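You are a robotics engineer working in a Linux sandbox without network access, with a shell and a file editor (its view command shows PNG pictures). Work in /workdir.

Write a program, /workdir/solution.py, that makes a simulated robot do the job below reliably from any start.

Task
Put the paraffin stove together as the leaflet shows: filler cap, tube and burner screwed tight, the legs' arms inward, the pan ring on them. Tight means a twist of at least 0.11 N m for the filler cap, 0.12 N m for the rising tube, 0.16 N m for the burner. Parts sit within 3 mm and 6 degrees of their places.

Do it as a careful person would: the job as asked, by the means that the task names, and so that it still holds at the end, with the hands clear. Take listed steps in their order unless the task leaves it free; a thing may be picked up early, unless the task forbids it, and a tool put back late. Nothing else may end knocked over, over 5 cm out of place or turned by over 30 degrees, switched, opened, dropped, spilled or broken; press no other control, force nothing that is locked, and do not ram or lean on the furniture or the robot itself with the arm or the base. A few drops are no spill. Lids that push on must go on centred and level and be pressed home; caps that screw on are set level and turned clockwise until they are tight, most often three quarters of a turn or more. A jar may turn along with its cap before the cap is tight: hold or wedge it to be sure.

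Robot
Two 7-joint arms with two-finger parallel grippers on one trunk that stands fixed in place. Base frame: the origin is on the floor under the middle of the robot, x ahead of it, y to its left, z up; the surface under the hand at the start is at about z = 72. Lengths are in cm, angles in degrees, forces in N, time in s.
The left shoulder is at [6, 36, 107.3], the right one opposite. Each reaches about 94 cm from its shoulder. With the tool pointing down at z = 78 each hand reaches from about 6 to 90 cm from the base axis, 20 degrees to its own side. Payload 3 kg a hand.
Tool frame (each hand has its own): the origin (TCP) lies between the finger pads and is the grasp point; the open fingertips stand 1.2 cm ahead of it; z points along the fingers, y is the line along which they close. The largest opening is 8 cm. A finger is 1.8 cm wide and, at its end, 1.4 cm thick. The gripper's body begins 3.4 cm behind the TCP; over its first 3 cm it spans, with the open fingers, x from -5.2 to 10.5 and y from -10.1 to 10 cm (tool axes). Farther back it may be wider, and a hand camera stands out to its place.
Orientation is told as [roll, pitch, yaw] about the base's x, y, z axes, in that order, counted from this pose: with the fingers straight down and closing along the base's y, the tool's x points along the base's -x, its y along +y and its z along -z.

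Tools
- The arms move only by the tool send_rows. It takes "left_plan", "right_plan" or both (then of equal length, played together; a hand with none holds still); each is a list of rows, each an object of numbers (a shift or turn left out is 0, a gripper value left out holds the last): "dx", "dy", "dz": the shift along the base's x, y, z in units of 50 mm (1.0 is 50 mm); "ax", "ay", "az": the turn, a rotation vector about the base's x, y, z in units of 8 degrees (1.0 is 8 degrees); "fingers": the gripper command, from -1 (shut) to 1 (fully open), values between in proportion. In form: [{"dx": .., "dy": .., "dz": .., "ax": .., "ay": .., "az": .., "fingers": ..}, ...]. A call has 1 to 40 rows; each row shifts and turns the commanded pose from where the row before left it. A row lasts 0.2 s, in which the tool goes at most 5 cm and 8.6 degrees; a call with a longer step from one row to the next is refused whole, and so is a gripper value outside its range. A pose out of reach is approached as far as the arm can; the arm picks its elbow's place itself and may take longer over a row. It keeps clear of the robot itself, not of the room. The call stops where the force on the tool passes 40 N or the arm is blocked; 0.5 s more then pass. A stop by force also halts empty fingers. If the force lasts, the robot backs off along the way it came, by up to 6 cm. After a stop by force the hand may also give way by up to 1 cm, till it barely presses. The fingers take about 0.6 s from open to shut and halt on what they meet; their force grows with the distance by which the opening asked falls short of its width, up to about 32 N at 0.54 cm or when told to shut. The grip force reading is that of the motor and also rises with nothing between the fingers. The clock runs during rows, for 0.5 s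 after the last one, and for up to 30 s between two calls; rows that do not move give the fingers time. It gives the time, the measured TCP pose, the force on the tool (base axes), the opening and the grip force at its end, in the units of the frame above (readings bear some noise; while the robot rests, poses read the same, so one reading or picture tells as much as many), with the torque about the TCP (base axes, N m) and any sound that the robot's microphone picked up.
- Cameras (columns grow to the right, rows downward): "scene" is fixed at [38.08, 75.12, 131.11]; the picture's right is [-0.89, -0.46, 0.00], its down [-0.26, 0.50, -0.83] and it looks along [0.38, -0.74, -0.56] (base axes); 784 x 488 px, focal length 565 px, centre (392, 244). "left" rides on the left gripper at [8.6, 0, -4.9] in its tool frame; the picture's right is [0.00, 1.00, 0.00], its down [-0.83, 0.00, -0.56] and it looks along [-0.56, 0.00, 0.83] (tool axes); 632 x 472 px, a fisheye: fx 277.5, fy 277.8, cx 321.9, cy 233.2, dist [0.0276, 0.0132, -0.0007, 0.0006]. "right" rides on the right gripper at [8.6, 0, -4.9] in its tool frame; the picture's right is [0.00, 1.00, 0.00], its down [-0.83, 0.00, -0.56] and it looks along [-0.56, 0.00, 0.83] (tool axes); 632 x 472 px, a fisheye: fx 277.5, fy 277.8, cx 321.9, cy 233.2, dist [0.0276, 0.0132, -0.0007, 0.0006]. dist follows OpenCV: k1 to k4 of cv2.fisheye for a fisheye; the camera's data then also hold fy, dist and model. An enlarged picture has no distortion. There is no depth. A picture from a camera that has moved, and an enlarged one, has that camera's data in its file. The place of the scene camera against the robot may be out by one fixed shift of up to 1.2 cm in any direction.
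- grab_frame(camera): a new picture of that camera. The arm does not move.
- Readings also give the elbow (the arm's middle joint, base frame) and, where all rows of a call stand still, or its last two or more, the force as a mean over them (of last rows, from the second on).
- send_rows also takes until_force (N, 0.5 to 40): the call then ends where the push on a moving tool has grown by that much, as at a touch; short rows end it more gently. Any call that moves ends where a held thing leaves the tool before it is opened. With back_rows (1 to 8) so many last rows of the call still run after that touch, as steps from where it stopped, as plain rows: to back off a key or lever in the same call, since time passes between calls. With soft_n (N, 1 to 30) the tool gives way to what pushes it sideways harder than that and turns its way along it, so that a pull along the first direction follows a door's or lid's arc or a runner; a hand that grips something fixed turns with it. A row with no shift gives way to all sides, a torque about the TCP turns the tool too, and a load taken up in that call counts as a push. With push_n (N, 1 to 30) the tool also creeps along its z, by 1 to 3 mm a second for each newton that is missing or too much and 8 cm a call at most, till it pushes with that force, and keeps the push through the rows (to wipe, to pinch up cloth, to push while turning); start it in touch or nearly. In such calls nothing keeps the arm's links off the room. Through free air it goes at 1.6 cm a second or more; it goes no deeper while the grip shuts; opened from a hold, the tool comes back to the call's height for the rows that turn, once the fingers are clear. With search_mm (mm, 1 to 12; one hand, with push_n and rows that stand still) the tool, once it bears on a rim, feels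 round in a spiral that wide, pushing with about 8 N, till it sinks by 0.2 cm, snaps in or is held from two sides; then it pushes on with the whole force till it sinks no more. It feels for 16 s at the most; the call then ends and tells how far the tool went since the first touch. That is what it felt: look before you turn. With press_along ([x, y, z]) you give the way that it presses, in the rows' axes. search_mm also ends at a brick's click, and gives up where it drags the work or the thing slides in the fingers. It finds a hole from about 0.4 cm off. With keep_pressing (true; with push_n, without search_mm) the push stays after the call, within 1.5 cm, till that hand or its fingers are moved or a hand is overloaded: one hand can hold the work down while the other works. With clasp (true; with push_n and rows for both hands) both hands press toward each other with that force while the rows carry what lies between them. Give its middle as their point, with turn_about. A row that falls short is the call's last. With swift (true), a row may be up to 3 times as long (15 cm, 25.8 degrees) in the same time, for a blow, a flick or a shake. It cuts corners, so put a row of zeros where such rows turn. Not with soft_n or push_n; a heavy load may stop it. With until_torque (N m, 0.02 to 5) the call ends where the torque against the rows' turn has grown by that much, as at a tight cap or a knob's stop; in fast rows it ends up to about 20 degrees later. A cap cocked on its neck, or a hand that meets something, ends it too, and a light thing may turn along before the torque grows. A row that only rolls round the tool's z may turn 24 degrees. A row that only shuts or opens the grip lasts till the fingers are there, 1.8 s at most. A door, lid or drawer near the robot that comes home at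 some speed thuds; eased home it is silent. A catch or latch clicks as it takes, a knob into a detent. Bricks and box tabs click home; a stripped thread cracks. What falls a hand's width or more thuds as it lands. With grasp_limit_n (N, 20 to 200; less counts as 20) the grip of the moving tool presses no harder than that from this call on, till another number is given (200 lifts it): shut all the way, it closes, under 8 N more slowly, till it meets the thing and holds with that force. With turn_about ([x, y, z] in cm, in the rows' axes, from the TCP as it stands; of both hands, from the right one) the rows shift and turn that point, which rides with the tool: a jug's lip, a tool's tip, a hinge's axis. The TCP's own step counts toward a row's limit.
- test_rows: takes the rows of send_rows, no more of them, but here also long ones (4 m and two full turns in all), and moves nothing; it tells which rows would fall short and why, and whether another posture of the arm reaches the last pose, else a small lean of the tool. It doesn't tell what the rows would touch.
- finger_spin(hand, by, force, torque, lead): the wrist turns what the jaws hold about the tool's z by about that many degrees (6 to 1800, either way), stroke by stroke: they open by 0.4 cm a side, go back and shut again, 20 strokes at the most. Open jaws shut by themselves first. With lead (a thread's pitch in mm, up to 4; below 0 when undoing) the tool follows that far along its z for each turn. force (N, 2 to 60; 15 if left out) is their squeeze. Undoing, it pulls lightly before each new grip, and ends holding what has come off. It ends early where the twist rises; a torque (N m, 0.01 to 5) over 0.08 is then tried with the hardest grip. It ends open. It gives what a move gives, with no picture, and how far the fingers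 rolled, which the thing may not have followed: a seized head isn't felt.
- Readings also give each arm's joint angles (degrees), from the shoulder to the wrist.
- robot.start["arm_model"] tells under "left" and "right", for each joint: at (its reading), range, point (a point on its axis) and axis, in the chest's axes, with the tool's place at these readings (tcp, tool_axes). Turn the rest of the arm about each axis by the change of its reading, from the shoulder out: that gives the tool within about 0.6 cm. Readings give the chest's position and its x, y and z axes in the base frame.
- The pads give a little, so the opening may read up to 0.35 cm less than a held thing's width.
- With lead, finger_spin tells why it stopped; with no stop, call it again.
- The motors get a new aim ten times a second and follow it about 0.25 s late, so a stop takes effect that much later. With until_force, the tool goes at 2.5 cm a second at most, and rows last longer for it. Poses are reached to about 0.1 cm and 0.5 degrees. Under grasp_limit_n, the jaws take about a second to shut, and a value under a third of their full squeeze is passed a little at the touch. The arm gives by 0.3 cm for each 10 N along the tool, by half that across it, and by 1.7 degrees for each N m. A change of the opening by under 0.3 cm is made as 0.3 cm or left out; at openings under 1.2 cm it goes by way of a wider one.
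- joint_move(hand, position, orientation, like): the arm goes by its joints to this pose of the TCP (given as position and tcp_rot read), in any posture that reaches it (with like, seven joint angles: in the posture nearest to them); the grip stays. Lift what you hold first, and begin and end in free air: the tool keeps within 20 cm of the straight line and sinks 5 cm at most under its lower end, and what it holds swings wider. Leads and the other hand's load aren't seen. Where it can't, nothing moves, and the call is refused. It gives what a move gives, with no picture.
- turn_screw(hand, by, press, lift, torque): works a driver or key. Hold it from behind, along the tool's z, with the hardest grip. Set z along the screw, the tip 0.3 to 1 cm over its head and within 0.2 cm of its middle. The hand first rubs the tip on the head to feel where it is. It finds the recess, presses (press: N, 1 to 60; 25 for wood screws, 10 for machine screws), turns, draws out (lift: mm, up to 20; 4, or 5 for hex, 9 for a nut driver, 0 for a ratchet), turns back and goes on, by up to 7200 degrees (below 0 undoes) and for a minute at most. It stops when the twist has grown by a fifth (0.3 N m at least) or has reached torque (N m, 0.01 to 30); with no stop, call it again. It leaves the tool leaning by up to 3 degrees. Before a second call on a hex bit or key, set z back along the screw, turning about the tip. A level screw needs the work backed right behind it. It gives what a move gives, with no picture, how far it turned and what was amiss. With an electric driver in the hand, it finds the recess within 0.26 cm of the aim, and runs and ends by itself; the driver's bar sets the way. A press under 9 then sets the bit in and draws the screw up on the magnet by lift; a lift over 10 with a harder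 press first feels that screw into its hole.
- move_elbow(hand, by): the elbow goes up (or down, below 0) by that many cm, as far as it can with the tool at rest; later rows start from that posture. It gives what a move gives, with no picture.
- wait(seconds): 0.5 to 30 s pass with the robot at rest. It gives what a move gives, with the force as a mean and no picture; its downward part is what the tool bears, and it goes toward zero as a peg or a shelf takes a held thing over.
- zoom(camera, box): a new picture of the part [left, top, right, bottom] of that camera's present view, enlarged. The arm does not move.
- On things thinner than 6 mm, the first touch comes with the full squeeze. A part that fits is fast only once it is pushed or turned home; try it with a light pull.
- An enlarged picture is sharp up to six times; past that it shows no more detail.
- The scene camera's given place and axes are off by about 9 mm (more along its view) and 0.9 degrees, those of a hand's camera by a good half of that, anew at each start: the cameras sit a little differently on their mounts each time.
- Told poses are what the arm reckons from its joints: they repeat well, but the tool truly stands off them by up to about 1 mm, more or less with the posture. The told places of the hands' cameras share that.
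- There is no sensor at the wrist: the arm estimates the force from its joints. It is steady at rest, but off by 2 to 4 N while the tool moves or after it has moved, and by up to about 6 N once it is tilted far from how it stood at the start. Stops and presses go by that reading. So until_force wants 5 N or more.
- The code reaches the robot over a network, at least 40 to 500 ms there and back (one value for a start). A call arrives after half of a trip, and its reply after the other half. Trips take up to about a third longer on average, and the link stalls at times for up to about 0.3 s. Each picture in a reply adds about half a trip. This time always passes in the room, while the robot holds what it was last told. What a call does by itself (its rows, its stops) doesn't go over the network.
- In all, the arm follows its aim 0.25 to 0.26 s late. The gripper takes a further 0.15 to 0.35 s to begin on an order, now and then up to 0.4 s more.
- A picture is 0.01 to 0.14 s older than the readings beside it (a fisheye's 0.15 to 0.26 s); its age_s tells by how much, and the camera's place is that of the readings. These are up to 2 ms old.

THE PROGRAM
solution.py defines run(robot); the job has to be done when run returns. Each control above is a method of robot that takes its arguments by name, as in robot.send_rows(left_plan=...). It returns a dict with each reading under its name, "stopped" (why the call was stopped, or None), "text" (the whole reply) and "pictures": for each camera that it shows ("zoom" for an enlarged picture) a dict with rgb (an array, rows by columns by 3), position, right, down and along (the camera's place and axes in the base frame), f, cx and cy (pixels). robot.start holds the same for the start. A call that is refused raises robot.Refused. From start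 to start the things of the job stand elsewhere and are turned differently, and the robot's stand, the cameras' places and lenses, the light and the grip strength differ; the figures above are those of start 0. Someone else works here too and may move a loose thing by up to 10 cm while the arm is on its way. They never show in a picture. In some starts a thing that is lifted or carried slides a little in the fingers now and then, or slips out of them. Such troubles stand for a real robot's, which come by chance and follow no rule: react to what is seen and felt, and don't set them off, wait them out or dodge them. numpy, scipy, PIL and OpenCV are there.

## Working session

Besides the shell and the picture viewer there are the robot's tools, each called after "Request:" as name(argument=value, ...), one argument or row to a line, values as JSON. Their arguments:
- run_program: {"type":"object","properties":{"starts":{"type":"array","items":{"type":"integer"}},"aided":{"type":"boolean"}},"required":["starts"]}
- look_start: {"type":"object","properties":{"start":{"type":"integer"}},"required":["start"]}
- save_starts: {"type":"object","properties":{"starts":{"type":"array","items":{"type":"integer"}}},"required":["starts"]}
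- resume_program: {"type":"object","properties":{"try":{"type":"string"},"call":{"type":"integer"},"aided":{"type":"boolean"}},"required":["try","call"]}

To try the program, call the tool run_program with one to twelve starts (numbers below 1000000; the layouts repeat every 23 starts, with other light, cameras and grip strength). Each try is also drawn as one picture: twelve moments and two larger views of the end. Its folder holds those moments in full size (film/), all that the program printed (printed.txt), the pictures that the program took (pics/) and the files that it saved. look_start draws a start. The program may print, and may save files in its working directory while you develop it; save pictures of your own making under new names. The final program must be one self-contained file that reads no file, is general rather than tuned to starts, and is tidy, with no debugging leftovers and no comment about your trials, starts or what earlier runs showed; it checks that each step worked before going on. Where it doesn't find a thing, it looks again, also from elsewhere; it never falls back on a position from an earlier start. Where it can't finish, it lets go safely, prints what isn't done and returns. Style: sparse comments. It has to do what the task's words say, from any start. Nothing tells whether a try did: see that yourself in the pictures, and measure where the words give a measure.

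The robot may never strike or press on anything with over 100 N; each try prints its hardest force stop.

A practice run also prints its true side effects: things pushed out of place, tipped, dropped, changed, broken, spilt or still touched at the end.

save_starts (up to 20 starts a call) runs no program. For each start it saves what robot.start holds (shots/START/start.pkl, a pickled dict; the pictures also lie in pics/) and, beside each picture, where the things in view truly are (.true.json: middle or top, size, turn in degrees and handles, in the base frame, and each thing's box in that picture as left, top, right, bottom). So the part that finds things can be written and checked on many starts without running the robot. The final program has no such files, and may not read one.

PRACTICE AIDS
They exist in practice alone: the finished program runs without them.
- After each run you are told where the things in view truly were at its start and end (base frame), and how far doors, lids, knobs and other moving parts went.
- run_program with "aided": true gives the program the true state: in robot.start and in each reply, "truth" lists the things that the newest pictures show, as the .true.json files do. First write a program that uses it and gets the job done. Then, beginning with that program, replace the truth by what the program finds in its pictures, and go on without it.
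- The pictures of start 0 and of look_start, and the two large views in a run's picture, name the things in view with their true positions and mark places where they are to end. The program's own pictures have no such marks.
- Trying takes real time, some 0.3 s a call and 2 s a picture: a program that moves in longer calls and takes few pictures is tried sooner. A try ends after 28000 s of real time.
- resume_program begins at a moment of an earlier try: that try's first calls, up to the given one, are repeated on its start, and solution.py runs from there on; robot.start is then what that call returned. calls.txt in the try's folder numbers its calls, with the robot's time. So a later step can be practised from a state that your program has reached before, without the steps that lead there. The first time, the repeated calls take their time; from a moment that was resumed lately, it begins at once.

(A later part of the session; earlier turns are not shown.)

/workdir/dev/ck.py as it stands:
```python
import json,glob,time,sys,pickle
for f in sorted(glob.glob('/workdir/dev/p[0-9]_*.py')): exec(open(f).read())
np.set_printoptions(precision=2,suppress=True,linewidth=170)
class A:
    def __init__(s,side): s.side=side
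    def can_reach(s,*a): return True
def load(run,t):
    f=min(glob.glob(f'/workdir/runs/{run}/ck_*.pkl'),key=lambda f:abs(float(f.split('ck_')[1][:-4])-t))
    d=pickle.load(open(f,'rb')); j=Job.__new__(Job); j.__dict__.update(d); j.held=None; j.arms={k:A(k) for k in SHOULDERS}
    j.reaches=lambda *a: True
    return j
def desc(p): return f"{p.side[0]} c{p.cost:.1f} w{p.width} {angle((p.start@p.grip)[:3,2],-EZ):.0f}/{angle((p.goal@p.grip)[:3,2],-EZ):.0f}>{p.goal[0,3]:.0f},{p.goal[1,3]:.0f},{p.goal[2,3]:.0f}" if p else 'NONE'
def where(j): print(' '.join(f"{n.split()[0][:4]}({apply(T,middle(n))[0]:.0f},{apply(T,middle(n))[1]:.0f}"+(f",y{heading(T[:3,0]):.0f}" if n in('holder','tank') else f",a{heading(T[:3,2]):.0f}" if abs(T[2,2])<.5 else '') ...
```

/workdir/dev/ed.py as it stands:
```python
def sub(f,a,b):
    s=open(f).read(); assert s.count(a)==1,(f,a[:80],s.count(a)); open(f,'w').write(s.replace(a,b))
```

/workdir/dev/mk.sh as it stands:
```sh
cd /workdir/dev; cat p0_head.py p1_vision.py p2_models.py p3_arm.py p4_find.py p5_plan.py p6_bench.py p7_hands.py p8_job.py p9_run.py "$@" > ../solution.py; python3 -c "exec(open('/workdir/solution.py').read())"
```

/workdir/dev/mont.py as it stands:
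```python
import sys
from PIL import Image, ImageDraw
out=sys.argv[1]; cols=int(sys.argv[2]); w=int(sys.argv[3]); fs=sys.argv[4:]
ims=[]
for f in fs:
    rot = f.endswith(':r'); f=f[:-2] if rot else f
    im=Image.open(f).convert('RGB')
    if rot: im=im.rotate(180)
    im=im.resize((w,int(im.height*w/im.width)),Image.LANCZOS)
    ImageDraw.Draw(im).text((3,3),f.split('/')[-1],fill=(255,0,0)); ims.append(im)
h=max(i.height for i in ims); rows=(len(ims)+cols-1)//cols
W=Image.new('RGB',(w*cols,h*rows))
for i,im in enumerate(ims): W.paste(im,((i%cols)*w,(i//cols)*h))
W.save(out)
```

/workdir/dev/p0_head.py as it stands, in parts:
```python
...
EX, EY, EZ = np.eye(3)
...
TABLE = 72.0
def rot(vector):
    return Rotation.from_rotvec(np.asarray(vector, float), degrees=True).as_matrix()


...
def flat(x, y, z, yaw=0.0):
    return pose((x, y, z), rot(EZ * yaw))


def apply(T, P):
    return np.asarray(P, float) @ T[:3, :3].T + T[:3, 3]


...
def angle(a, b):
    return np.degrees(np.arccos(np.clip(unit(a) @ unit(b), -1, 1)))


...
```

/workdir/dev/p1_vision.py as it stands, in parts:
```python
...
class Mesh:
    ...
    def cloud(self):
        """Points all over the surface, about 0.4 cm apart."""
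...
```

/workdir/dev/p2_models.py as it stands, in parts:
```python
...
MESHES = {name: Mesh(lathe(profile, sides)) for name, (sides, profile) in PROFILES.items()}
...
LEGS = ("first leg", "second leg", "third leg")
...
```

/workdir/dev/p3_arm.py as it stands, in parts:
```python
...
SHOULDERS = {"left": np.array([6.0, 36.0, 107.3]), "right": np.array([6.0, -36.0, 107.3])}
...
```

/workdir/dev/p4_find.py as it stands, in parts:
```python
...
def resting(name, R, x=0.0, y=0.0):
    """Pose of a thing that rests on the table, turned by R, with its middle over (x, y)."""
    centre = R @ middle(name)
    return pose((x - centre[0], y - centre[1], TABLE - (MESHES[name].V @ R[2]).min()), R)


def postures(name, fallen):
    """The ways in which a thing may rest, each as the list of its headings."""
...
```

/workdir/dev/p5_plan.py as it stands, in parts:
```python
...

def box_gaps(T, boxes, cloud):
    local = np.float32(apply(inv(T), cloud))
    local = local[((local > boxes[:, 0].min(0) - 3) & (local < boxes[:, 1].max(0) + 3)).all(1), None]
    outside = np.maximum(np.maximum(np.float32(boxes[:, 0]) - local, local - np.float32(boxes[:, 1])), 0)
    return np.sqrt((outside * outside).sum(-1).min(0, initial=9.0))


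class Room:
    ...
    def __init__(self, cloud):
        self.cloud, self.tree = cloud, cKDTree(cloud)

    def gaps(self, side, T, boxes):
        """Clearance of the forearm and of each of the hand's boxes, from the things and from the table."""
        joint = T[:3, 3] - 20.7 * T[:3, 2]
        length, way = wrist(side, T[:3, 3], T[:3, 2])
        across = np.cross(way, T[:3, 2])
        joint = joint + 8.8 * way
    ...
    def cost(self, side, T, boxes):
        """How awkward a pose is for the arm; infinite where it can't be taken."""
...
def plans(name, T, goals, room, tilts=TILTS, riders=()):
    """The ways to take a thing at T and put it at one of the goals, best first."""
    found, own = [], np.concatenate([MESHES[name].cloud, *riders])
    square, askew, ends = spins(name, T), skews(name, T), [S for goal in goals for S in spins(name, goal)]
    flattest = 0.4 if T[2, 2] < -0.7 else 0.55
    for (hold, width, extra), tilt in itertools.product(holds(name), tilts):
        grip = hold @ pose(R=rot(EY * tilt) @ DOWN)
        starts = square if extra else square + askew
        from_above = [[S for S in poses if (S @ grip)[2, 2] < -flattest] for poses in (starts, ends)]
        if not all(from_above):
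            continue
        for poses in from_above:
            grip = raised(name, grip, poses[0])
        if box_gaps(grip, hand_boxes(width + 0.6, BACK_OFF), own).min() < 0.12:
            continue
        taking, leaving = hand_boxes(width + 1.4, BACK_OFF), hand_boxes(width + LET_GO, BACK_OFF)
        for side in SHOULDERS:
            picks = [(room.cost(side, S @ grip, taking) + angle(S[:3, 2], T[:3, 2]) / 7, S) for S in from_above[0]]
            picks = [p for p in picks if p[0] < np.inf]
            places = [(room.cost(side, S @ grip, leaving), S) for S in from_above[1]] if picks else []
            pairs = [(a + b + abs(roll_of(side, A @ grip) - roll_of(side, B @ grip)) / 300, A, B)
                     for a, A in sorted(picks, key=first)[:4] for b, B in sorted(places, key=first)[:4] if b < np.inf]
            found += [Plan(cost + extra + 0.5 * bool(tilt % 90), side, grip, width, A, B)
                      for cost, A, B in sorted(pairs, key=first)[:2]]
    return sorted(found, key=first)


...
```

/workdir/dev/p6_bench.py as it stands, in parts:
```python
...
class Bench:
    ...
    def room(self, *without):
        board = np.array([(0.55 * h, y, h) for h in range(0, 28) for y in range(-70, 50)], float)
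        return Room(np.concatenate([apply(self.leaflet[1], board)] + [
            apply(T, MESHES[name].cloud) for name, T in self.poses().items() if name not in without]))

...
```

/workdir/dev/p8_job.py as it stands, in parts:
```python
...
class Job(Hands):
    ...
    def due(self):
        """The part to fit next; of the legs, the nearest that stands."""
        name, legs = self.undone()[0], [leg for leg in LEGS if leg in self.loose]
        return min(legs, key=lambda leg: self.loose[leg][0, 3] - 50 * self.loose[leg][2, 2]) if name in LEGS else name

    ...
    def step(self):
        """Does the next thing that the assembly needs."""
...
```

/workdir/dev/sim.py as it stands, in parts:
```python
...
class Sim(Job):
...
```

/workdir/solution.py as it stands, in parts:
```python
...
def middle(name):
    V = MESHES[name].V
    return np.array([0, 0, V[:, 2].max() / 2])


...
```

```bash
cd /workdir/runs/053_start31; ls pics | grep png | tr '\n' ' ' | cut -c1-3500; echo; cat pics/$(ls pics | grep json | sed -n 100p) | head -c 600
```

```text
000_left.png 000_right.png 000_scene.png 001_left.png 002_right.png 003_left.png 004_zoom.png 005_zoom.png 006_right.png 007_zoom.png 008_zoom.png 013_zoom.png 014_zoom.png 016_zoom.png 017_zoom.png 018_zoom.png 019_zoom.png 020_zoom.png 021_zoom.png 024_zoom.png 025_zoom.png 026_zoom.png 027_zoom.png 028_zoom.png 029_zoom.png 030_zoom.png 036_zoom.png 043_zoom.png 047_zoom.png 062_zoom.png 066_zoom.png 070_zoom.png 083_zoom.png 084_zoom.png 094_zoom.png 097_zoom.png 099_zoom.png 101_zoom.png 102_zoom.png 110_left.png 113_left.png 118_zoom.png 119_zoom.png 127_left.png 129_left.png 134_zoom.png 135_zoom.png 143_left.png 145_left.png 150_zoom.png 151_zoom.png 159_left.png 161_left.png 163_left.png 165_left.png 168_left.png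 170_left.png 174_zoom.png 175_zoom.png 183_left.png 185_left.png 188_left.png 190_left.png 192_left.png 194_left.png 196_left.png 200_zoom.png 201_zoom.png 207_zoom.png 210_zoom.png 221_zoom.png 227_zoom.png 231_zoom.png 235_zoom.png 246_zoom.png 247_zoom.png 256_zoom.png 259_zoom.png 261_zoom.png 263_zoom.png 264_zoom.png 271_left.png 273_left.png 278_zoom.png 279_zoom.png 286_left.png 288_left.png 293_zoom.png 294_zoom.png 301_left.png 303_left.png 308_zoom.png 309_zoom.png 316_left.png 318_left.png 323_zoom.png 324_zoom.png 331_left.png 333_left.png 338_zoom.png 339_zoom.png 346_left.png 348_left.png 350_left.png 352_left.png 354_left.png 356_left.png 359_left.png 361_left.png 363_left.png 365_left.png 369_zoom.png 370_zoom.png 377_left.png 380_left.png 382_left.png 385_zoom.png 386_zoom.png 391_zoom.png 395_zoom.png 406_zoom.png 407_zoom.png 410_zoom.png 412_zoom.png 415_zoom.png 418_zoom.png 420_zoom.png 421_zoom.png 423_zoom.png 426_zoom.png 429_zoom.png 432_zoom.png 434_zoom.png 437_zoom.png 440_zoom.png 442_zoom.png 444_zoom.png 448_zoom.png 450_zoom.png 451_zoom.png 453_zoom.png 456_zoom.png 459_zoom.png 461_zoom.png 464_zoom.png 467_zoom.png 470_zoom.png 472_zoom.png 474_zoom.png 477_zoom.png 482_zoom.png 483_zoom.png 485_zoom.png 487_zoom.png 490_zoom.png 492_zoom.png 494_zoom.png 497_zoom.png 499_zoom.png 503_zoom.png 506_zoom.png 509_zoom.png 512_zoom.png 514_zoom.png 517_zoom.png 521_zoom.png 525_zoom.png 527_zoom.png 531_zoom.png 535_zoom.png 537_zoom.png 541_zoom.png 542_zoom.png 545_zoom.png 548_zoom.png 551_zoom.png 553_zoom.png 556_zoom.png 559_zoom.png 564_zoom.png 566_zoom.png 570_zoom.png 574_zoom.png 576_zoom.png 579_zoom.png 582_zoom.png 586_zoom.png 589_zoom.png 591_zoom.png 594_zoom.png 597_zoom.png 601_zoom.png 603_zoom.png 608_zoom.png 612_zoom.png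 614_zoom.png 617_zoom.png 620_zoom.png 623_zoom.png 626_zoom.png 628_zoom.png 632_zoom.png 635_zoom.png 639_zoom.png 641_zoom.png 645_zoom.png 649_zoom.png 651_zoom.png 654_zoom.png 658_zoom.png 661_zoom.png 664_zoom.png 666_zoom.png 669_zoom.png 672_zoom.png 676_zoom.png 678_zoom.png 683_zoom.png 

{"position": [59.38, 0.65, 86.54], "right": [-0.4954, 0.8686, 0.0004], "down": [0.7174, 0.4089, 0.564], "along": [0.4897, 0.2797, -0.8258], "f": 439.0, "cx": 334.1, "cy": 172.4, "age_s": 0.195}
```

```bash
cd /workdir/runs/053_start31/pics; python3 ../../../dev/mont.py /tmp/m.png 6 260 385_zoom.png 391_zoom.png 395_zoom.png 406_zoom.png 407_zoom.png 410_zoom.png 412_zoom.png 415_zoom.png 418_zoom.png 420_zoom.png 421_zoom.png 423_zoom.png 426_zoom.png 429_zoom.png 432_zoom.png 440_zoom.png 444_zoom.png 450_zoom.png 461_zoom.png 472_zoom.png 474_zoom.png 477_zoom.png 482_zoom.png 483_zoom.png
```

```text
(no output)
```

View /tmp/m.png

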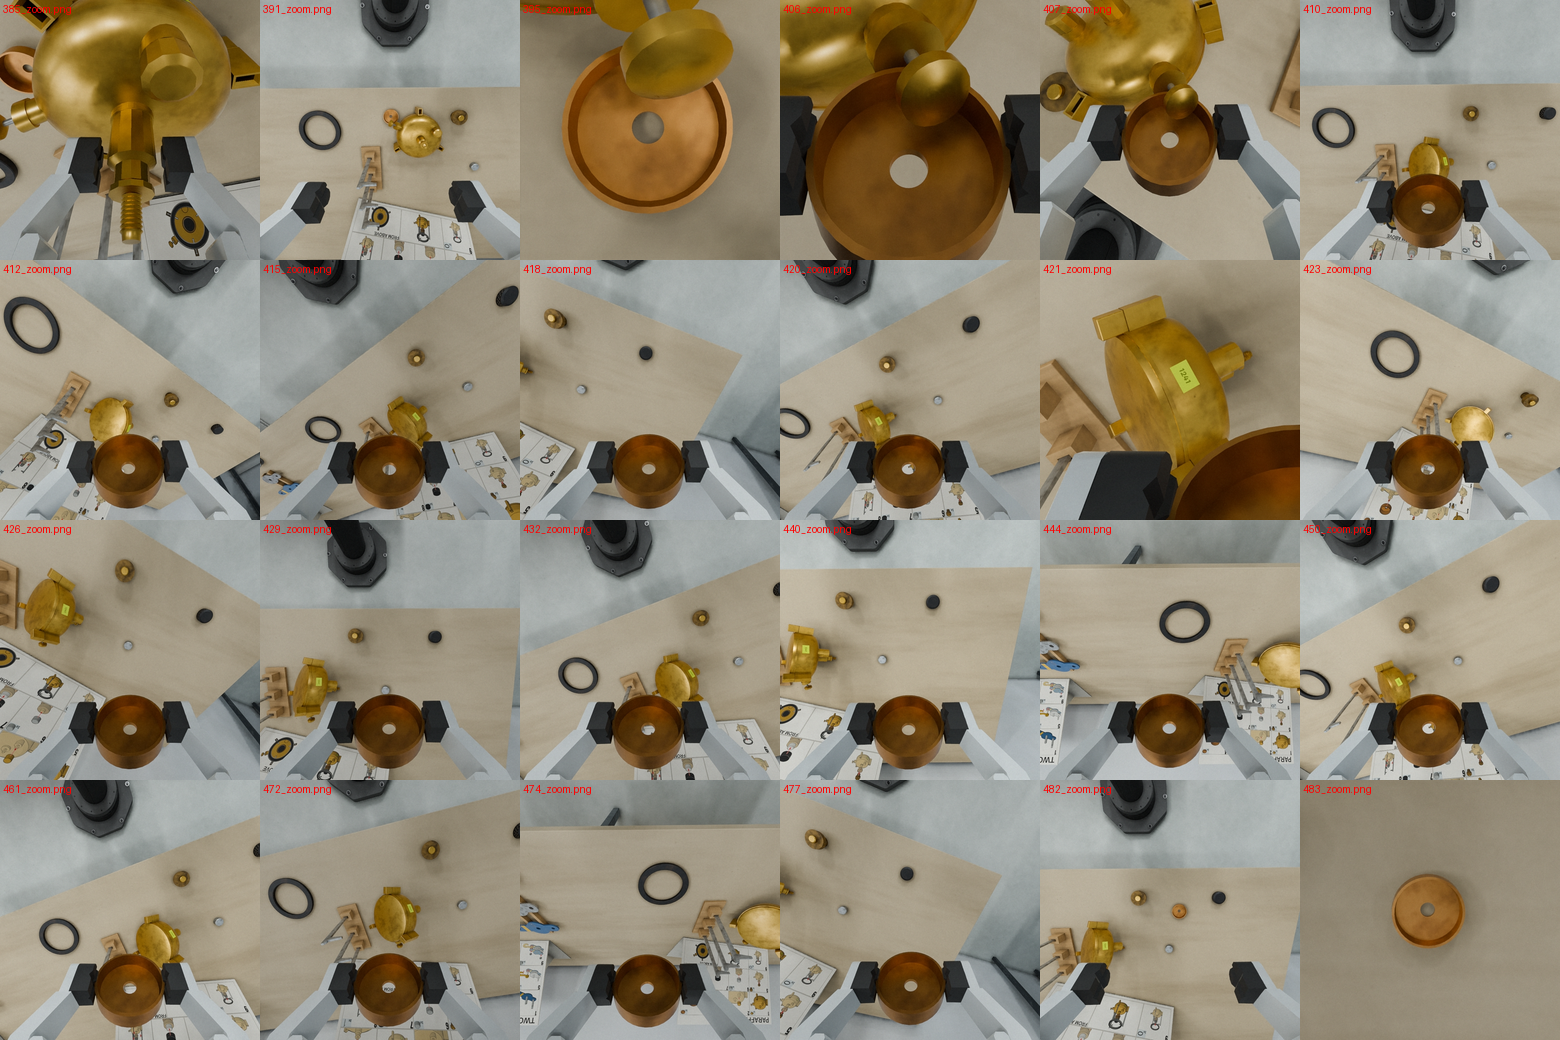

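```bash
cd /workdir/dev; python3 - <<'EOF'
exec(open('ed.py').read())
sub('p5_plan.py','''        self.cloud, self.tree = cloud, cKDTree(cloud)
''','''        self.cloud, self.tree = cloud, cKDTree(cloud)
        self.roof = cKDTree(cloud[cloud[:, 2] > TABLE + 4.1, :2])

    def overhangs(self, P):
        """Whether something juts out over points near the table, so that lifting them would hook it."""
        return self.roof.query(P[P[:, 2] < TABLE + 1.8, :2])[0].min(initial=9.0) < 0.3
''')
sub('p5_plan.py','''    found, own = [], np.concatenate([MESHES[name].cloud, *riders])
''','''    if name != "tank" and room.overhangs(apply(T, MESHES[name].cloud)):
        return []
    found, own = [], np.concatenate([MESHES[name].cloud, *riders])
''')
sub('p5_plan.py','''        for side in SHOULDERS:
            picks = [(room.cost(side, S @ grip, taking) + angle(S[:3, 2], T[:3, 2]) / 7, S) for S in from_above[0]]
''','''        uncovered = [S for S in from_above[0] if not room.overhangs(apply(S @ grip, fingertips(width)))]
        for side in SHOULDERS:
            picks = [(room.cost(side, S @ grip, taking) + angle(S[:3, 2], T[:3, 2]) / 7, S) for S in uncovered]
''')
sub('p5_plan.py','''def box_gaps(T, boxes, cloud):''','''def fingertips(opening):
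    across = [side * (opening / 2 + y) for side in (1, -1) for y in (0.6, 1.3)]
    return np.array(list(itertools.product((-0.8, 0, 0.8), across, (0, 1.2))))


def box_gaps(T, boxes, cloud):''')
EOF
cat > t18.py <<'EOF'
src=open('sim.py').read().split("if __name__")[0]; exec(src)
# parts and legs put under the pump or the belly at various stages
bad=0;n=0
for seed in eval(sys.argv[1]):
    j=Sim(seed,0); r=j.rng; victim=['spirit cup','burner','inner cap','outer cap','first leg','rising tube'][seed%6]
    try:
        while j.due()!=victim and not (victim in LEGS and j.due() in LEGS) or j.held or j.work_place is None: j.step()
    except Trouble: continue
    ok=False
    for k in range(400):
        T0=j.loose['tank']; p=apply(T0@flat(0,0,0,30+r.uniform(-15,15)),(r.uniform(8,11),0,0))
        ways=postures(victim,True); R=rot(EZ*r.uniform(0,360))@ways[-1 if victim in('rising tube','first leg') else 0][0]
        T=resting(victim,R,*p[:2]); room=j.room(victim); c=apply(T,MESHES[victim].cloud)
        if room.overhangs(c) and room.tree.query(c)[0].min()>.3 and c[:,0].min()>j.edge+1: ok=True; break
    if not ok: continue
    j.loose[victim]=T; j.log=[]; setbacks=steps=0
    while victim not in j.mounted and setbacks<8 and steps<24:
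        try: j.step()
        except Trouble as t: setbacks+=1; j.log.append('!')
        steps+=1
    n+=1; bad+=victim not in j.mounted
    print(seed,victim,'ok' if victim in j.mounted else 'FAIL',' '.join(j.log),flush=True)
print(bad,'of',n)
EOF
sh mk.sh; (OMP_NUM_THREADS=1 timeout 560 python3 t18.py "range(0,18)" > /tmp/a.txt 2>&1 &) ; OMP_NUM_THREADS=1 timeout 560 python3 t18.py "range(18,36)"; sleep 20; cat /tmp/a.txt
```

```text
18 spirit cup ok ! T spir
19 burner ok ! T burn
20 inner cap ok ! T inne
21 outer cap ok ! T oute
22 first leg ok seco thir ! T firs>tab[9] firs>hol firs
23 rising tube ok ! T risi[7]
24 spirit cup ok ! T spir
25 burner ok ! T burn
26 inner cap ok ! T inne
27 outer cap ok ! T oute
28 first leg ok seco thir ! T firs>hol firs
30 spirit cup ok ! T spir[7]
31 burner ok ! T burn
32 inner cap ok ! T inne
33 outer cap ok ! T oute[6]
34 first leg ok seco thir ! T firs>hol[10] firs
35 rising tube ok ! T risi>tab[7] risi
0 of 17
0 spirit cup ok ! burn>tab T spir
2 inner cap ok ! T inne
3 outer cap FAIL !
4 first leg ok seco thir ! T ! T firs>tab firs>hol firs
5 rising tube ok ! T risi>tab risi
6 spirit cup ok ! T spir
7 burner ok ! T burn[6]
8 inner cap ok ! T inne
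10 first leg ok seco thir ! T firs>hol[7] firs
11 rising tube ok ! T risi>tab risi
12 spirit cup ok ! T spir
14 inner cap ok ! T inne
15 outer cap ok ! T oute
16 first leg ok seco thir ! T firs>tab firs>hol firs
```

```bash
cd /workdir/dev; cat /tmp/a.txt | tail -4; grep -n "overhangs\|fingertips" ../solution.py; cat > t19.py <<'EOF'
s=open('t18.py').read().replace("for seed in eval(sys.argv[1])","for seed in [3]").replace("    j.loose[victim]=T; j.log=[]","    print({n:apply(S,middle(n)).round(1) for n,S in j.loose.items()},T[:3,3]); Sim.forget=lambda j,n: j.log.append('forget')\n    j.loose[victim]=T; j.log=[]")
exec(s)
EOF
OMP_NUM_THREADS=1 timeout 500 python3 t19.py x
```

```text
15 outer cap ok ! T oute
16 first leg ok seco thir ! T firs>tab firs>hol firs
17 rising tube ok ! oute>tab T ! T risi[7]
1 of 15
830:def fingertips(opening):
849:    def overhangs(self, P):
885:    """The grip, moved up just enough for the fingertips to clear what the thing rests on in the pose T."""
893:    if name != "tank" and room.overhangs(apply(T, MESHES[name].cloud)):
909:        uncovered = [S for S in from_above[0] if not room.overhangs(apply(S @ grip, fingertips(width)))]
{'tank': array([67.2, -5.7, 76. ]), 'holder': array([ 71.5, -21.6,  73.8]), 'first leg': array([ 66.1, -21.1,  80.8]), 'second leg': array([ 71.5, -21.6,  80.8]), 'third leg': array([ 77. , -22.1,  80.8]), 'pan ring': array([ 66. , -34.6,  72.4]), 'outer cap': array([77.7, 12.2, 72.9])} [ 65.76 -15.9   72.  ]
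3 outer cap FAIL forget ! forget ! forget ! forget ! forget ! forget ! forget ! forget !
1 of 1
```

```bash
cd /workdir/dev; cat > e15.py <<'EOF'
import builtins
def print(*a,**k):
    with open('trace.txt','a') as f: builtins.print(*a,**k,file=f)
    s=' '.join(map(str,a))
    if s.startswith((' TROUBLE','TRUE','Not done','The stove',' RESCUE',' LETGO')): builtins.print(s,end=' ')
EOF
sh mk.sh dbg.py e11.py e15.py
```

```text
(no output)
```

Request:
run_program(
  starts=[31,93,94,95,96,97,98,99,100,101,102,103],
  aided=true,
)

```text
start 31: the program ran to its end; ended at 1352 s after 781 calls; force stops 0; side effects: none; picture: runs/054_start31/film.png
truly, at the start (base frame, cm): stove tank middle [76.7, 5.7, 76.0], turned -112.0 degrees; stove leg middle [73.5, -8.1, 80.8], turned -89.0 degrees; stove leg middle [79.0, -7.9, 80.8], turned -89.0 degrees; stove leg middle [84.5, -7.8, 80.8], turned -89.0 degrees; pan ring middle [65.9, -24.6, 72.4], turned 57.0 degrees; spirit cup middle [61.6, -3.1, 72.6], turned -62.0 degrees; inner burner cap middle [78.5, 24.3, 72.6], turned -53.0 degrees; outer burner cap middle [62.0, 39.1, 72.9], turned -30.0 degrees; filler cap middle [78.8, 18.6, 72.7], turned 19.0 degrees; rising tube middle [81.8, 44.1, 73.1], turned -54.0 degrees; burner middle [61.6, 16.1, 74.0], turned -98.0 degrees; leg holder middle [79.3, -9.4, 73.8], turned -89.0 degrees
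truly, at the end (base frame, cm): stove tank middle [68.7, 8.0, 76.0], turned -177.0 degrees; stove leg middle [69.5, 3.3, 82.0], turned -87.0 degrees; stove leg middle [64.2, 11.3, 82.0], turned 153.0 degrees; stove leg middle [73.8, 12.0, 82.0], turned 32.0 degrees; pan ring middle [69.4, 8.8, 89.6], turned 103.0 degrees; spirit cup middle [69.4, 8.9, 83.0], turned -89.0 degrees; inner burner cap middle [69.3, 8.9, 86.6], turned -83.0 degrees; outer burner cap middle [69.3, 8.8, 86.8], turned -60.0 degrees; filler cap middle [69.1, 13.2, 79.9], turned -76.0 degrees; rising tube middle [69.3, 8.9, 81.4], turned -2.0 degrees; burner middle [69.3, 8.9, 84.7], turned -141.0 degrees; sheave middle [61.5, -61.5, 72.8], turned -90.0 degrees
 TROUBLE[522] there is no way to fit spirit cup fr  TROUBLE[1188] first leg didn't go home The stove is assembled. TRUE leg(0,-1,0)t1 leg(0,2,0)t2 leg(-1,2,0)t1 pan(-1,1,0)t0

start 93: the simulator could not run this start; take another

start 94: the program did not end by itself; ended at 607 s after 445 calls; force stops 0; side effects: none; picture: runs/054_start94/film.png
truly, at the start (base frame, cm): stove tank middle [79.4, 4.9, 76.0], turned 19.0 degrees; stove leg middle [72.1, -12.7, 80.8], turned -80.0 degrees; stove leg middle [77.5, -11.8, 80.8], turned -80.0 degrees; stove leg middle [82.9, -10.9, 80.8], turned -80.0 degrees; pan ring middle [85.1, -27.1, 72.4], turned -160.0 degrees; spirit cup middle [78.0, 21.5, 72.6], turned 101.0 degrees; inner burner cap middle [86.7, 28.3, 72.6], turned 112.0 degrees; outer burner cap middle [71.5, 23.7, 72.9], turned 178.0 degrees; filler cap middle [62.6, 15.5, 72.7], turned -170.0 degrees; rising tube middle [64.8, 27.8, 73.1], turned -117.0 degrees; burner middle [71.7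, 32.2, 74.0], turned 17.0 degrees; leg holder middle [78.0, -13.2, 73.8], turned -80.0 degrees
truly, at the end (base frame, cm): stove tank middle [69.0, 2.2, 76.0], turned -42.0 degrees; stove leg middle [72.1, -12.7, 80.8], turned -80.0 degrees; stove leg middle [77.5, -11.8, 80.8], turned -80.0 degrees; stove leg middle [82.9, -10.9, 80.8], turned -80.0 degrees; pan ring middle [85.1, -27.1, 72.4], turned -160.0 degrees; spirit cup middle [68.0, 2.0, 83.0], turned 86.0 degrees; inner burner cap middle [86.7, 28.3, 72.6], turned 112.0 degrees; outer burner cap middle [71.0, 22.8, 72.9], turned 177.0 degrees; filler cap middle [65.1, -1.2, 79.9], turned 130.0 degrees; rising tube middle [68.0, 2.0, 81.4], turned 91.0 degrees; burner middle [74.3, 23.9, 74.1], turned 54.0 degrees
 TROUBLE[531] held thing left tool; commanded pose  TROUBLE[531] burner slipped out of fingers

start 95: the simulator could not run this start; take another

start 96: the program ran to its end; ended at 1467 s after 752 calls; force stops 0; side effects: none; picture: runs/054_start96/film.png
truly, at the start (base frame, cm): stove tank middle [80.7, 6.8, 76.0], turned -88.0 degrees; stove leg middle [75.3, -6.1, 80.8], turned -83.0 degrees; stove leg middle [80.8, -5.4, 80.8], turned -83.0 degrees; stove leg middle [86.2, -4.8, 80.8], turned -83.0 degrees; pan ring middle [79.4, -20.3, 72.4], turned 94.0 degrees; spirit cup middle [87.0, 45.2, 72.6], turned 107.0 degrees; inner burner cap middle [79.9, 18.5, 72.6], turned 93.0 degrees; outer burner cap middle [74.6, 43.5, 72.9], turned 57.0 degrees; filler cap middle [68.6, 26.3, 72.7], turned -149.0 degrees; rising tube middle [74.0, 19.9, 73.1], turned -129.0 degrees; burner middle [78.8, 32.0, 74.0], turned 104.0 degrees; leg holder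 middle [81.2, -6.8, 73.8], turned -83.0 degrees
truly, at the end (base frame, cm): stove tank middle [68.7, 8.1, 76.0], turned -104.0 degrees; stove leg middle [73.5, 7.7, 82.0], turned -14.0 degrees; stove leg middle [64.2, 4.8, 82.0], turned -134.0 degrees; stove leg middle [66.6, 14.2, 82.0], turned 106.0 degrees; pan ring middle [68.0, 9.0, 89.6], turned 125.0 degrees; spirit cup middle [68.0, 8.9, 83.0], turned 120.0 degrees; inner burner cap middle [67.9, 9.0, 86.6], turned 123.0 degrees; outer burner cap middle [68.0, 9.0, 86.8], turned 72.0 degrees; filler cap middle [63.8, 10.0, 79.9], turned -165.0 degrees; rising tube middle [68.0, 8.9, 81.4], turned 76.0 degrees; burner middle [68.0, 8.9, 84.7], turned 79.0 degrees; sheave middle [66.5, -56.5, 72.8], turned -90.0 degrees
 TROUBLE[1229] there is no way to fit first leg fro The stove is assembled. TRUE leg(0,1,0)t2 leg(0,1,0)t2 leg(-1,-1,0)t1 pan(-1,0,0)t0

start 97: the program ran to its end; ended at 1318 s after 785 calls; force stops 0; side effects: none; picture: runs/054_start97/film.png
truly, at the start (base frame, cm): stove tank middle [80.6, 9.8, 76.0], turned 14.0 degrees; stove leg middle [70.4, -3.3, 80.8], turned -120.0 degrees; stove leg middle [75.2, -6.0, 80.8], turned -120.0 degrees; stove leg middle [79.9, -8.8, 80.8], turned -120.0 degrees; pan ring middle [78.9, -24.2, 72.4], turned 47.0 degrees; spirit cup middle [87.3, 45.1, 72.6], turned 43.0 degrees; inner burner cap middle [85.8, 26.6, 72.6], turned -109.0 degrees; outer burner cap middle [80.3, 23.3, 72.9], turned 107.0 degrees; filler cap middle [81.2, 32.5, 72.7], turned -110.0 degrees; rising tube middle [65.4, 16.4, 73.1], turned 75.0 degrees; burner middle [75.6, 49.2, 74.0], turned -2.0 degrees; leg holder middle [74.6,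 -7.4, 73.8], turned -120.0 degrees
truly, at the end (base frame, cm): stove tank middle [69.0, 8.9, 76.0], turned -61.0 degrees; stove leg middle [67.7, 3.6, 82.0], turned -91.0 degrees; stove leg middle [63.1, 11.8, 82.0], turned 149.0 degrees; stove leg middle [72.7, 11.8, 82.0], turned 29.0 degrees; pan ring middle [68.0, 9.0, 89.6], turned 75.0 degrees; spirit cup middle [67.9, 9.1, 83.0], turned -5.0 degrees; inner burner cap middle [68.0, 9.1, 86.6], turned -62.0 degrees; outer burner cap middle [68.0, 9.0, 86.8], turned -162.0 degrees; filler cap middle [64.2, 7.0, 79.9], turned 166.0 degrees; rising tube middle [68.0, 9.1, 81.4], turned 77.0 degrees; burner middle [68.0, 9.1, 84.7], turned -50.0 degrees; sheave middle [66.5, -56.5, 72.8], turned -90.0 degrees
 TROUBLE[106] held thing left tool; commanded pose  TROUBLE[106] filler cap slipped out of fingers  TROUBLE[640] held thing left tool; commanded pose  TROUBLE[640] burner slipped out of fingers  TROUBLE[1190] there is no way to fit pan ring from The stove is assembled. TRUE leg(-1,-2,0)t2 leg(0,1,0)t2 leg(-1,1,0)t2 pan(1,0,0)t0

start 98: the program ran to its end; ended at 1421 s after 762 calls; force stops 0; side effects: none; picture: runs/054_start98/film.png
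truly, at the start (base frame, cm): stove tank middle [80.0, 4.8, 76.0], turned 46.0 degrees; stove leg middle [62.3, -18.0, 80.8], turned -84.0 degrees; stove leg middle [67.8, -17.4, 80.8], turned -84.0 degrees; stove leg middle [73.3, -16.8, 80.8], turned -84.0 degrees; pan ring middle [69.4, -32.1, 72.4], turned 108.0 degrees; spirit cup middle [60.4, 8.9, 72.6], turned -60.0 degrees; inner burner cap middle [66.2, 16.4, 72.6], turned -44.0 degrees; outer burner cap middle [82.5, 20.0, 72.9], turned 15.0 degrees; filler cap middle [60.4, -3.1, 72.7], turned 155.0 degrees; rising tube middle [62.7, 32.4, 73.1], turned 40.0 degrees; burner middle [67.9, 22.6, 74.0], turned -35.0 degrees; leg holder middle [68.2, -18.8, 73.8], turned -84.0 degrees
truly, at the end (base frame, cm): stove tank middle [73.3, 2.2, 76.0], turned -47.0 degrees; stove leg middle [73.5, -3.3, 82.0], turned -77.0 degrees; stove leg middle [66.9, 3.9, 82.0], turned 163.0 degrees; stove leg middle [76.4, 5.9, 82.0], turned 43.0 degrees; pan ring middle [72.4, 2.2, 89.6], turned 121.0 degrees; spirit cup middle [72.2, 2.1, 83.0], turned -86.0 degrees; inner burner cap middle [72.2, 2.1, 86.6], turned -44.0 degrees; outer burner cap middle [72.3, 2.1, 86.8], turned 0.0 degrees; filler cap middle [69.1, -0.8, 79.9], turned 81.0 degrees; rising tube middle [72.2, 2.1, 81.4], turned 99.0 degrees; burner middle [72.2, 2.1, 84.7], turned -80.0 degrees
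The stove is assembled. TRUE leg(-1,0,0)t0 leg(0,-2,0)t1 leg(1,0,0)t0 pan(0,2,0)t0

start 99: the program ran to its end; ended at 1007 s after 739 calls; force stops 0; side effects: none; picture: runs/054_start99/film.png
truly, at the start (base frame, cm): stove tank middle [72.4, 8.8, 76.0], turned -27.0 degrees; stove leg middle [71.4, -7.9, 80.8], turned -78.0 degrees; stove leg middle [76.8, -6.7, 80.8], turned -78.0 degrees; stove leg middle [82.2, -5.6, 80.8], turned -78.0 degrees; pan ring middle [72.1, -25.9, 72.4], turned 118.0 degrees; spirit cup middle [69.2, 30.6, 72.6], turned 67.0 degrees; inner burner cap middle [58.9, 22.1, 72.6], turned 179.0 degrees; outer burner cap middle [81.1, 43.7, 72.9], turned -12.0 degrees; filler cap middle [72.4, 40.5, 72.7], turned 168.0 degrees; rising tube middle [76.5, 27.4, 73.1], turned 82.0 degrees; burner middle [63.3, 39.7, 74.0], turned -34.0 degrees; leg holder middle [77.3, -8.1, 73.8], turned -78.0 degrees
truly, at the end (base frame, cm): stove tank middle [65.6, 4.4, 76.0], turned -94.0 degrees; stove leg middle [61.8, 0.4, 82.0], turned -124.0 degrees; stove leg middle [70.2, 4.6, 82.0], turned -4.0 degrees; stove leg middle [62.6, 10.1, 82.0], turned 116.0 degrees; pan ring middle [64.8, 5.2, 89.6], turned 145.0 degrees; spirit cup middle [64.8, 5.1, 83.0], turned 0.0 degrees; inner burner cap middle [64.8, 5.1, 86.6], turned 179.0 degrees; outer burner cap middle [64.8, 5.0, 86.8], turned -42.0 degrees; filler cap middle [60.5, 5.4, 79.9], turned 71.0 degrees; rising tube middle [64.8, 5.1, 81.4], turned 40.0 degrees; burner middle [64.8, 5.1, 84.7], turned -102.0 degrees; sheave middle [61.5, -56.5, 72.8], turned -90.0 degrees
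 TROUBLE[105] filler cap didn't go home  TROUBLE[447] fingers missed spirit cup The stove is assembled. TRUE leg(0,1,0)t1 leg(-2,-1,0)t2 leg(-1,-2,0)t2 pan(-1,0,0)t0

start 100: the program ran to its end; ended at 1155 s after 770 calls; force stops 0; side effects: none; picture: runs/054_start100/film.png
truly, at the start (base frame, cm): stove tank middle [76.7, 5.7, 76.0], turned -112.0 degrees; stove leg middle [73.5, -8.1, 80.8], turned -89.0 degrees; stove leg middle [79.0, -7.9, 80.8], turned -89.0 degrees; stove leg middle [84.5, -7.8, 80.8], turned -89.0 degrees; pan ring middle [65.9, -24.6, 72.4], turned 57.0 degrees; spirit cup middle [61.6, -3.1, 72.6], turned -62.0 degrees; inner burner cap middle [78.5, 24.3, 72.6], turned -53.0 degrees; outer burner cap middle [62.0, 39.1, 72.9], turned -30.0 degrees; filler cap middle [78.8, 18.6, 72.7], turned 19.0 degrees; rising tube middle [81.8, 44.1, 73.1], turned -54.0 degrees; burner middle [61.6, 16.1, 74.0], turned -98.0 degrees; leg holder middle [79.3, -9.4, 73.8], turned -89.0 degrees
truly, at the end (base frame, cm): stove tank middle [68.4, 8.4, 76.0], turned 174.0 degrees; stove leg middle [68.4, 3.6, 82.0], turned -96.0 degrees; stove leg middle [64.8, 12.5, 82.0], turned 144.0 degrees; stove leg middle [74.2, 11.6, 82.0], turned 24.0 degrees; pan ring middle [69.1, 9.2, 89.6], turned 102.0 degrees; spirit cup middle [69.2, 9.2, 83.0], turned -78.0 degrees; inner burner cap middle [69.1, 9.1, 86.6], turned -68.0 degrees; outer burner cap middle [69.1, 9.2, 86.8], turned -45.0 degrees; filler cap middle [69.6, 13.4, 79.9], turned -85.0 degrees; rising tube middle [69.1, 9.1, 81.4], turned -11.0 degrees; burner middle [69.1, 9.1, 84.7], turned -136.0 degrees; sheave middle [61.5, -61.5, 72.8], turned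 -90.0 degrees
 TROUBLE[456] there is no way to fit spirit cup fr  TROUBLE[574] held thing left tool; commanded pose  TROUBLE[574] burner slipped out of fingers The stove is assembled. TRUE leg(0,-1,0)t1 leg(-1,-1,0)t2 leg(0,1,0)t1 pan(0,0,0)t0

start 101: the simulator could not run this start; take another

start 102: the program ran to its end; ended at 1005 s after 698 calls; force stops 0; side effects: none; picture: runs/054_start102/film.png
truly, at the start (base frame, cm): stove tank middle [65.6, 0.9, 76.0], turned -82.0 degrees; stove leg middle [66.9, -16.4, 80.8], turned -98.0 degrees; stove leg middle [72.3, -17.2, 80.8], turned -98.0 degrees; stove leg middle [77.8, -18.0, 80.8], turned -98.0 degrees; pan ring middle [77.7, -34.7, 72.4], turned -21.0 degrees; spirit cup middle [88.3, 8.1, 72.6], turned 86.0 degrees; inner burner cap middle [62.3, 28.9, 72.6], turned -72.0 degrees; outer burner cap middle [88.2, 23.5, 72.9], turned 176.0 degrees; filler cap middle [68.2, 17.8, 72.7], turned -77.0 degrees; rising tube middle [79.5, -2.0, 73.1], turned 129.0 degrees; burner middle [79.5, 19.5, 74.0], turned -9.0 degrees; leg holder middle [72.4, -18.6, 73.8], turned -98.0 degrees
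truly, at the end (base frame, cm): stove tank middle [63.2, 3.2, 76.0], turned -163.0 degrees; stove leg middle [65.2, -1.2, 82.0], turned -73.0 degrees; stove leg middle [67.6, 8.2, 82.0], turned 47.0 degrees; stove leg middle [58.2, 5.3, 82.0], turned 167.0 degrees; pan ring middle [63.5, 4.2, 89.6], turned 23.0 degrees; spirit cup middle [63.6, 4.2, 83.0], turned 156.0 degrees; inner burner cap middle [63.6, 4.2, 86.6], turned -102.0 degrees; outer burner cap middle [63.6, 4.2, 86.8], turned 147.0 degrees; filler cap middle [62.4, 8.3, 79.9], turned -168.0 degrees; rising tube middle [63.6, 4.2, 81.4], turned 157.0 degrees; burner middle [63.6, 4.2, 84.7], turned -56.0 degrees
 TROUBLE[221] there is no way to fit rising tube f The stove is assembled. TRUE leg(1,0,0)t0 leg(1,-2,0)t1 leg(-1,1,0)t2 pan(1,0,0)t0

start 103: the program ran to its end; ended at 1137 s after 769 calls; force stops 0; side effects: none; picture: runs/054_start103/film.png
truly, at the start (base frame, cm): stove tank middle [84.7, 7.6, 76.0], turned -77.0 degrees; stove leg middle [58.8, -4.3, 80.8], turned -86.0 degrees; stove leg middle [64.2, -3.9, 80.8], turned -86.0 degrees; stove leg middle [69.7, -3.5, 80.8], turned -86.0 degrees; pan ring middle [76.4, -28.1, 72.4], turned -39.0 degrees; spirit cup middle [62.9, 36.2, 72.6], turned 117.0 degrees; inner burner cap middle [61.4, 28.9, 72.6], turned -5.0 degrees; outer burner cap middle [76.0, 25.4, 72.9], turned -95.0 degrees; filler cap middle [64.9, 19.9, 72.7], turned -107.0 degrees; rising tube middle [81.3, 39.9, 73.1], turned 152.0 degrees; burner middle [69.5, 13.0, 74.0], turned -162.0 degrees; leg holder middle [64.6, -5.4, 73.8], turned -86.0 degrees
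truly, at the end (base frame, cm): stove tank middle [63.0, 11.4, 76.0], turned -176.0 degrees; stove leg middle [64.2, 6.9, 82.0], turned -86.0 degrees; stove leg middle [58.6, 14.7, 82.0], turned 154.0 degrees; stove leg middle [68.2, 15.2, 82.0], turned 34.0 degrees; pan ring middle [63.6, 12.2, 89.6], turned -10.0 degrees; spirit cup middle [63.6, 12.3, 83.0], turned 70.0 degrees; inner burner cap middle [63.6, 12.2, 86.6], turned -5.0 degrees; outer burner cap middle [63.6, 12.3, 86.8], turned -126.0 degrees; filler cap middle [63.3, 16.6, 79.9], turned 144.0 degrees; rising tube middle [63.6, 12.3, 81.4], turned -32.0 degrees; burner middle [63.6, 12.3, 84.7], turned 148.0 degrees; sheave middle [61.5, -56.5, 72.8], turned -90.0 degrees
 TROUBLE[307] there is no way to fit rising tube f The stove is assembled. TRUE leg(-2,2,0)t2 leg(-1,0,0)t0 leg(-1,-2,0)t2 pan(0,1,0)t0
```

```bash
cd /workdir/runs/; ls -d 054*; cd 054_start94; cat trace.txt; echo; cat printed.txt | tail -5; tail -8 calls.txt; ls -lt | head -8; free -g; df -h /workdir /tmp; du -sh /workdir/runs
```

```text
054_start100
054_start101
054_start102
054_start103
054_start31
054_start93
054_start94
054_start95
054_start96
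054_start97
054_start98
054_start99

[62] tank l c1 0/0>68,6,72 L83
[94] filler l c2 18/18>69,2,80 L92 F26 S70 H93 C92..... 6 a4r172 a4r172 a20r172 1
[254] rising l c3 39/52>71,6,79 L83 S72 H75 C76...... 12 2 a8 a7 a4 a10 -1
[457] tank l c0 0/0>68,2,72 L79
[489] spirit l c0 0/0>68,2,82 L88 S79 H86 C91 0.04,-0.18,0
[528] burner l c0 0/0>68,2,83 L84 SOUND ['heard: thud'] STOP[531] the held thing left the to left[ 0.1 -0.1 -0. ] TROUBLE[531] held thing left tool; commanded pose; !burner TROUBLE[531] burner slipped out of fingers; -outer 
 TROUBLE[531] held thing left tool; commanded pose  TROUBLE[531] burner slipped out of fingers 438 596.2 s zoom
439 597.3 s send_rows
440 599.0 s send_rows
441 599.1 s zoom
442 602.6 s send_rows
443 603.4 s send_rows
444 606.5 s send_rows
445 606.6 s zoom
total 23172
drwxr-xr-x 2 agent agent    4096 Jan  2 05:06 film
drwxr-xr-x 2 agent agent   12288 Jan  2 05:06 pics
-rw-r--r-- 1 agent agent     504 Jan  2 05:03 trace.txt
-rw-r--r-- 1 agent agent  132411 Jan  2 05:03 ck_530.8.pkl
-rw-r--r-- 1 agent agent  439939 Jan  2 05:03 trouble2.png
-rw-r--r-- 1 agent agent 1373598 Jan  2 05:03 trouble2.pkl
-rw-r--r-- 1 agent agent      95 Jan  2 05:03 printed.txt
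               total        used        free      shared  buff/cache   available
Mem:               3           0           3           0           0           3
Swap:              0           0           0
Filesystem      Size  Used Avail Use% Mounted on
/dev/vda        252G   11G   71G  14% /
/dev/vda        252G   11G   71G  14% /
9.2G	/workdir/runs
```

```bash
cd /workdir/dev; cat off.py | head -40; sed -n 1,25p t12.py; python3 -c "
from PIL import Image
print(Image.open('/workdir/runs/053_start31/pics/391_zoom.png').size)"; cat /workdir/runs/053_start31/pics/391_zoom.json
```

```text
exec(open('ck.py').read())
from PIL import Image
exec(open('dbg.py').read().split('def show')[0])
def pic(run,n,j=None):
    """an Overview-ready View from a saved zoom, camera corrected with the checkpoint's mount"""
    d=json.load(open(f'/workdir/runs/{run}/pics/{n:03d}_zoom.json')); d['rgb']=np.array(Image.open(f'/workdir/runs/{run}/pics/{n:03d}_zoom.png').convert('RGB'))
    return d,pose(d['position'],Rotation.from_matrix(np.column_stack([d['right'],d['down'],d['along']])).as_matrix())
NOM=pose((8.6,0,-4.9),np.column_stack([(0,1,0),(-.827,0,-.562),(-.562,0,.827)]))
def view(run,n,mounts,side):
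    d,C=pic(run,n); tool=C@inv(NOM); v=View(d,tool@mounts[side][0]); v.tool=tool; return v
def mounts(run,t):
    f=min(glob.glob(f'/workdir/runs/{run}/ck_*.pkl'),key=lambda f:abs(float(f.split('ck_')[1][:-4])-t)); return pickle.load(open(f,'rb'))['arms']
exec(open('off.py').read())
def wides(run):
    out=[]
    for f in sorted(glob.glob(f'/workdir/runs/{run}/pics/*_zoom.json'),key=lambda f:int(f.split('/')[-1].split('_')[0])):
        d=json.load(open(f))
        if d['f']<420 and d['position'][2]>100: out.append(int(f.split('/')[-1].split('_')[0]))
    return out
def over(run,n,M,j):
    d,C=pic(run,n); side='left' if (C@np.array([0,0,42,1]))[1]>-2 else 'right'
    v=view(run,n,M,side); o=Overview(v,apply(v.tool,finger_faces(8))); o.cover(j.poses()); return o
def toptint(o,T):
    P=apply(T,[(x,0,15.2) for x in np.arange(-3.2,-.6,.3)]+[(.2,0,16)]); uv=np.float32(o.view.project(P))[None]
    return cv2.remap(o.tints['cool'],uv[...,0],uv[...,1],cv2.INTER_LINEAR).mean()
if __name__=='__main__':
  for run in sorted(glob.glob('/workdir/runs/04[26]_*')):
    run=run.split('/')[-1]; ts=sorted(float(f.split('ck_')[1][:-4]) for f in glob.glob(f'/workdir/runs/{run}/ck_*.pkl'))
    j=load(run,ts[1]); M=mounts(run,ts[1]); out=[]
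    for n in wides(run)[1:3]:
        o=over(run,n,M,j)
        out+=[f"{o.contrast(l,j.loose[l])*100:.0f}/{toptint(o,j.loose[l])*100:.0f}" for l in LEGS if o.view.inside(o.view.project(apply(j.loose[l],LEG_TOP)),30)]
    print(run,' '.join(out))
  run='046_start52'; j=load(run,1049.6); o=over(run,782,mounts(run,903),j); print(o.contrast('third leg',j.loose['third leg']),toptint(o,j.loose['third leg']))
(632, 632)
{"position": [54.5, -3.06, 112.36], "right": [-0.0006, 1.0, -0.0002], "down": [0.9617, 0.0006, 0.2741], "along": [0.2741, -0.0, -0.9617], "f": 320.6, "cx": 319.8, "cy": 315.8, "age_s": 0.195}
```

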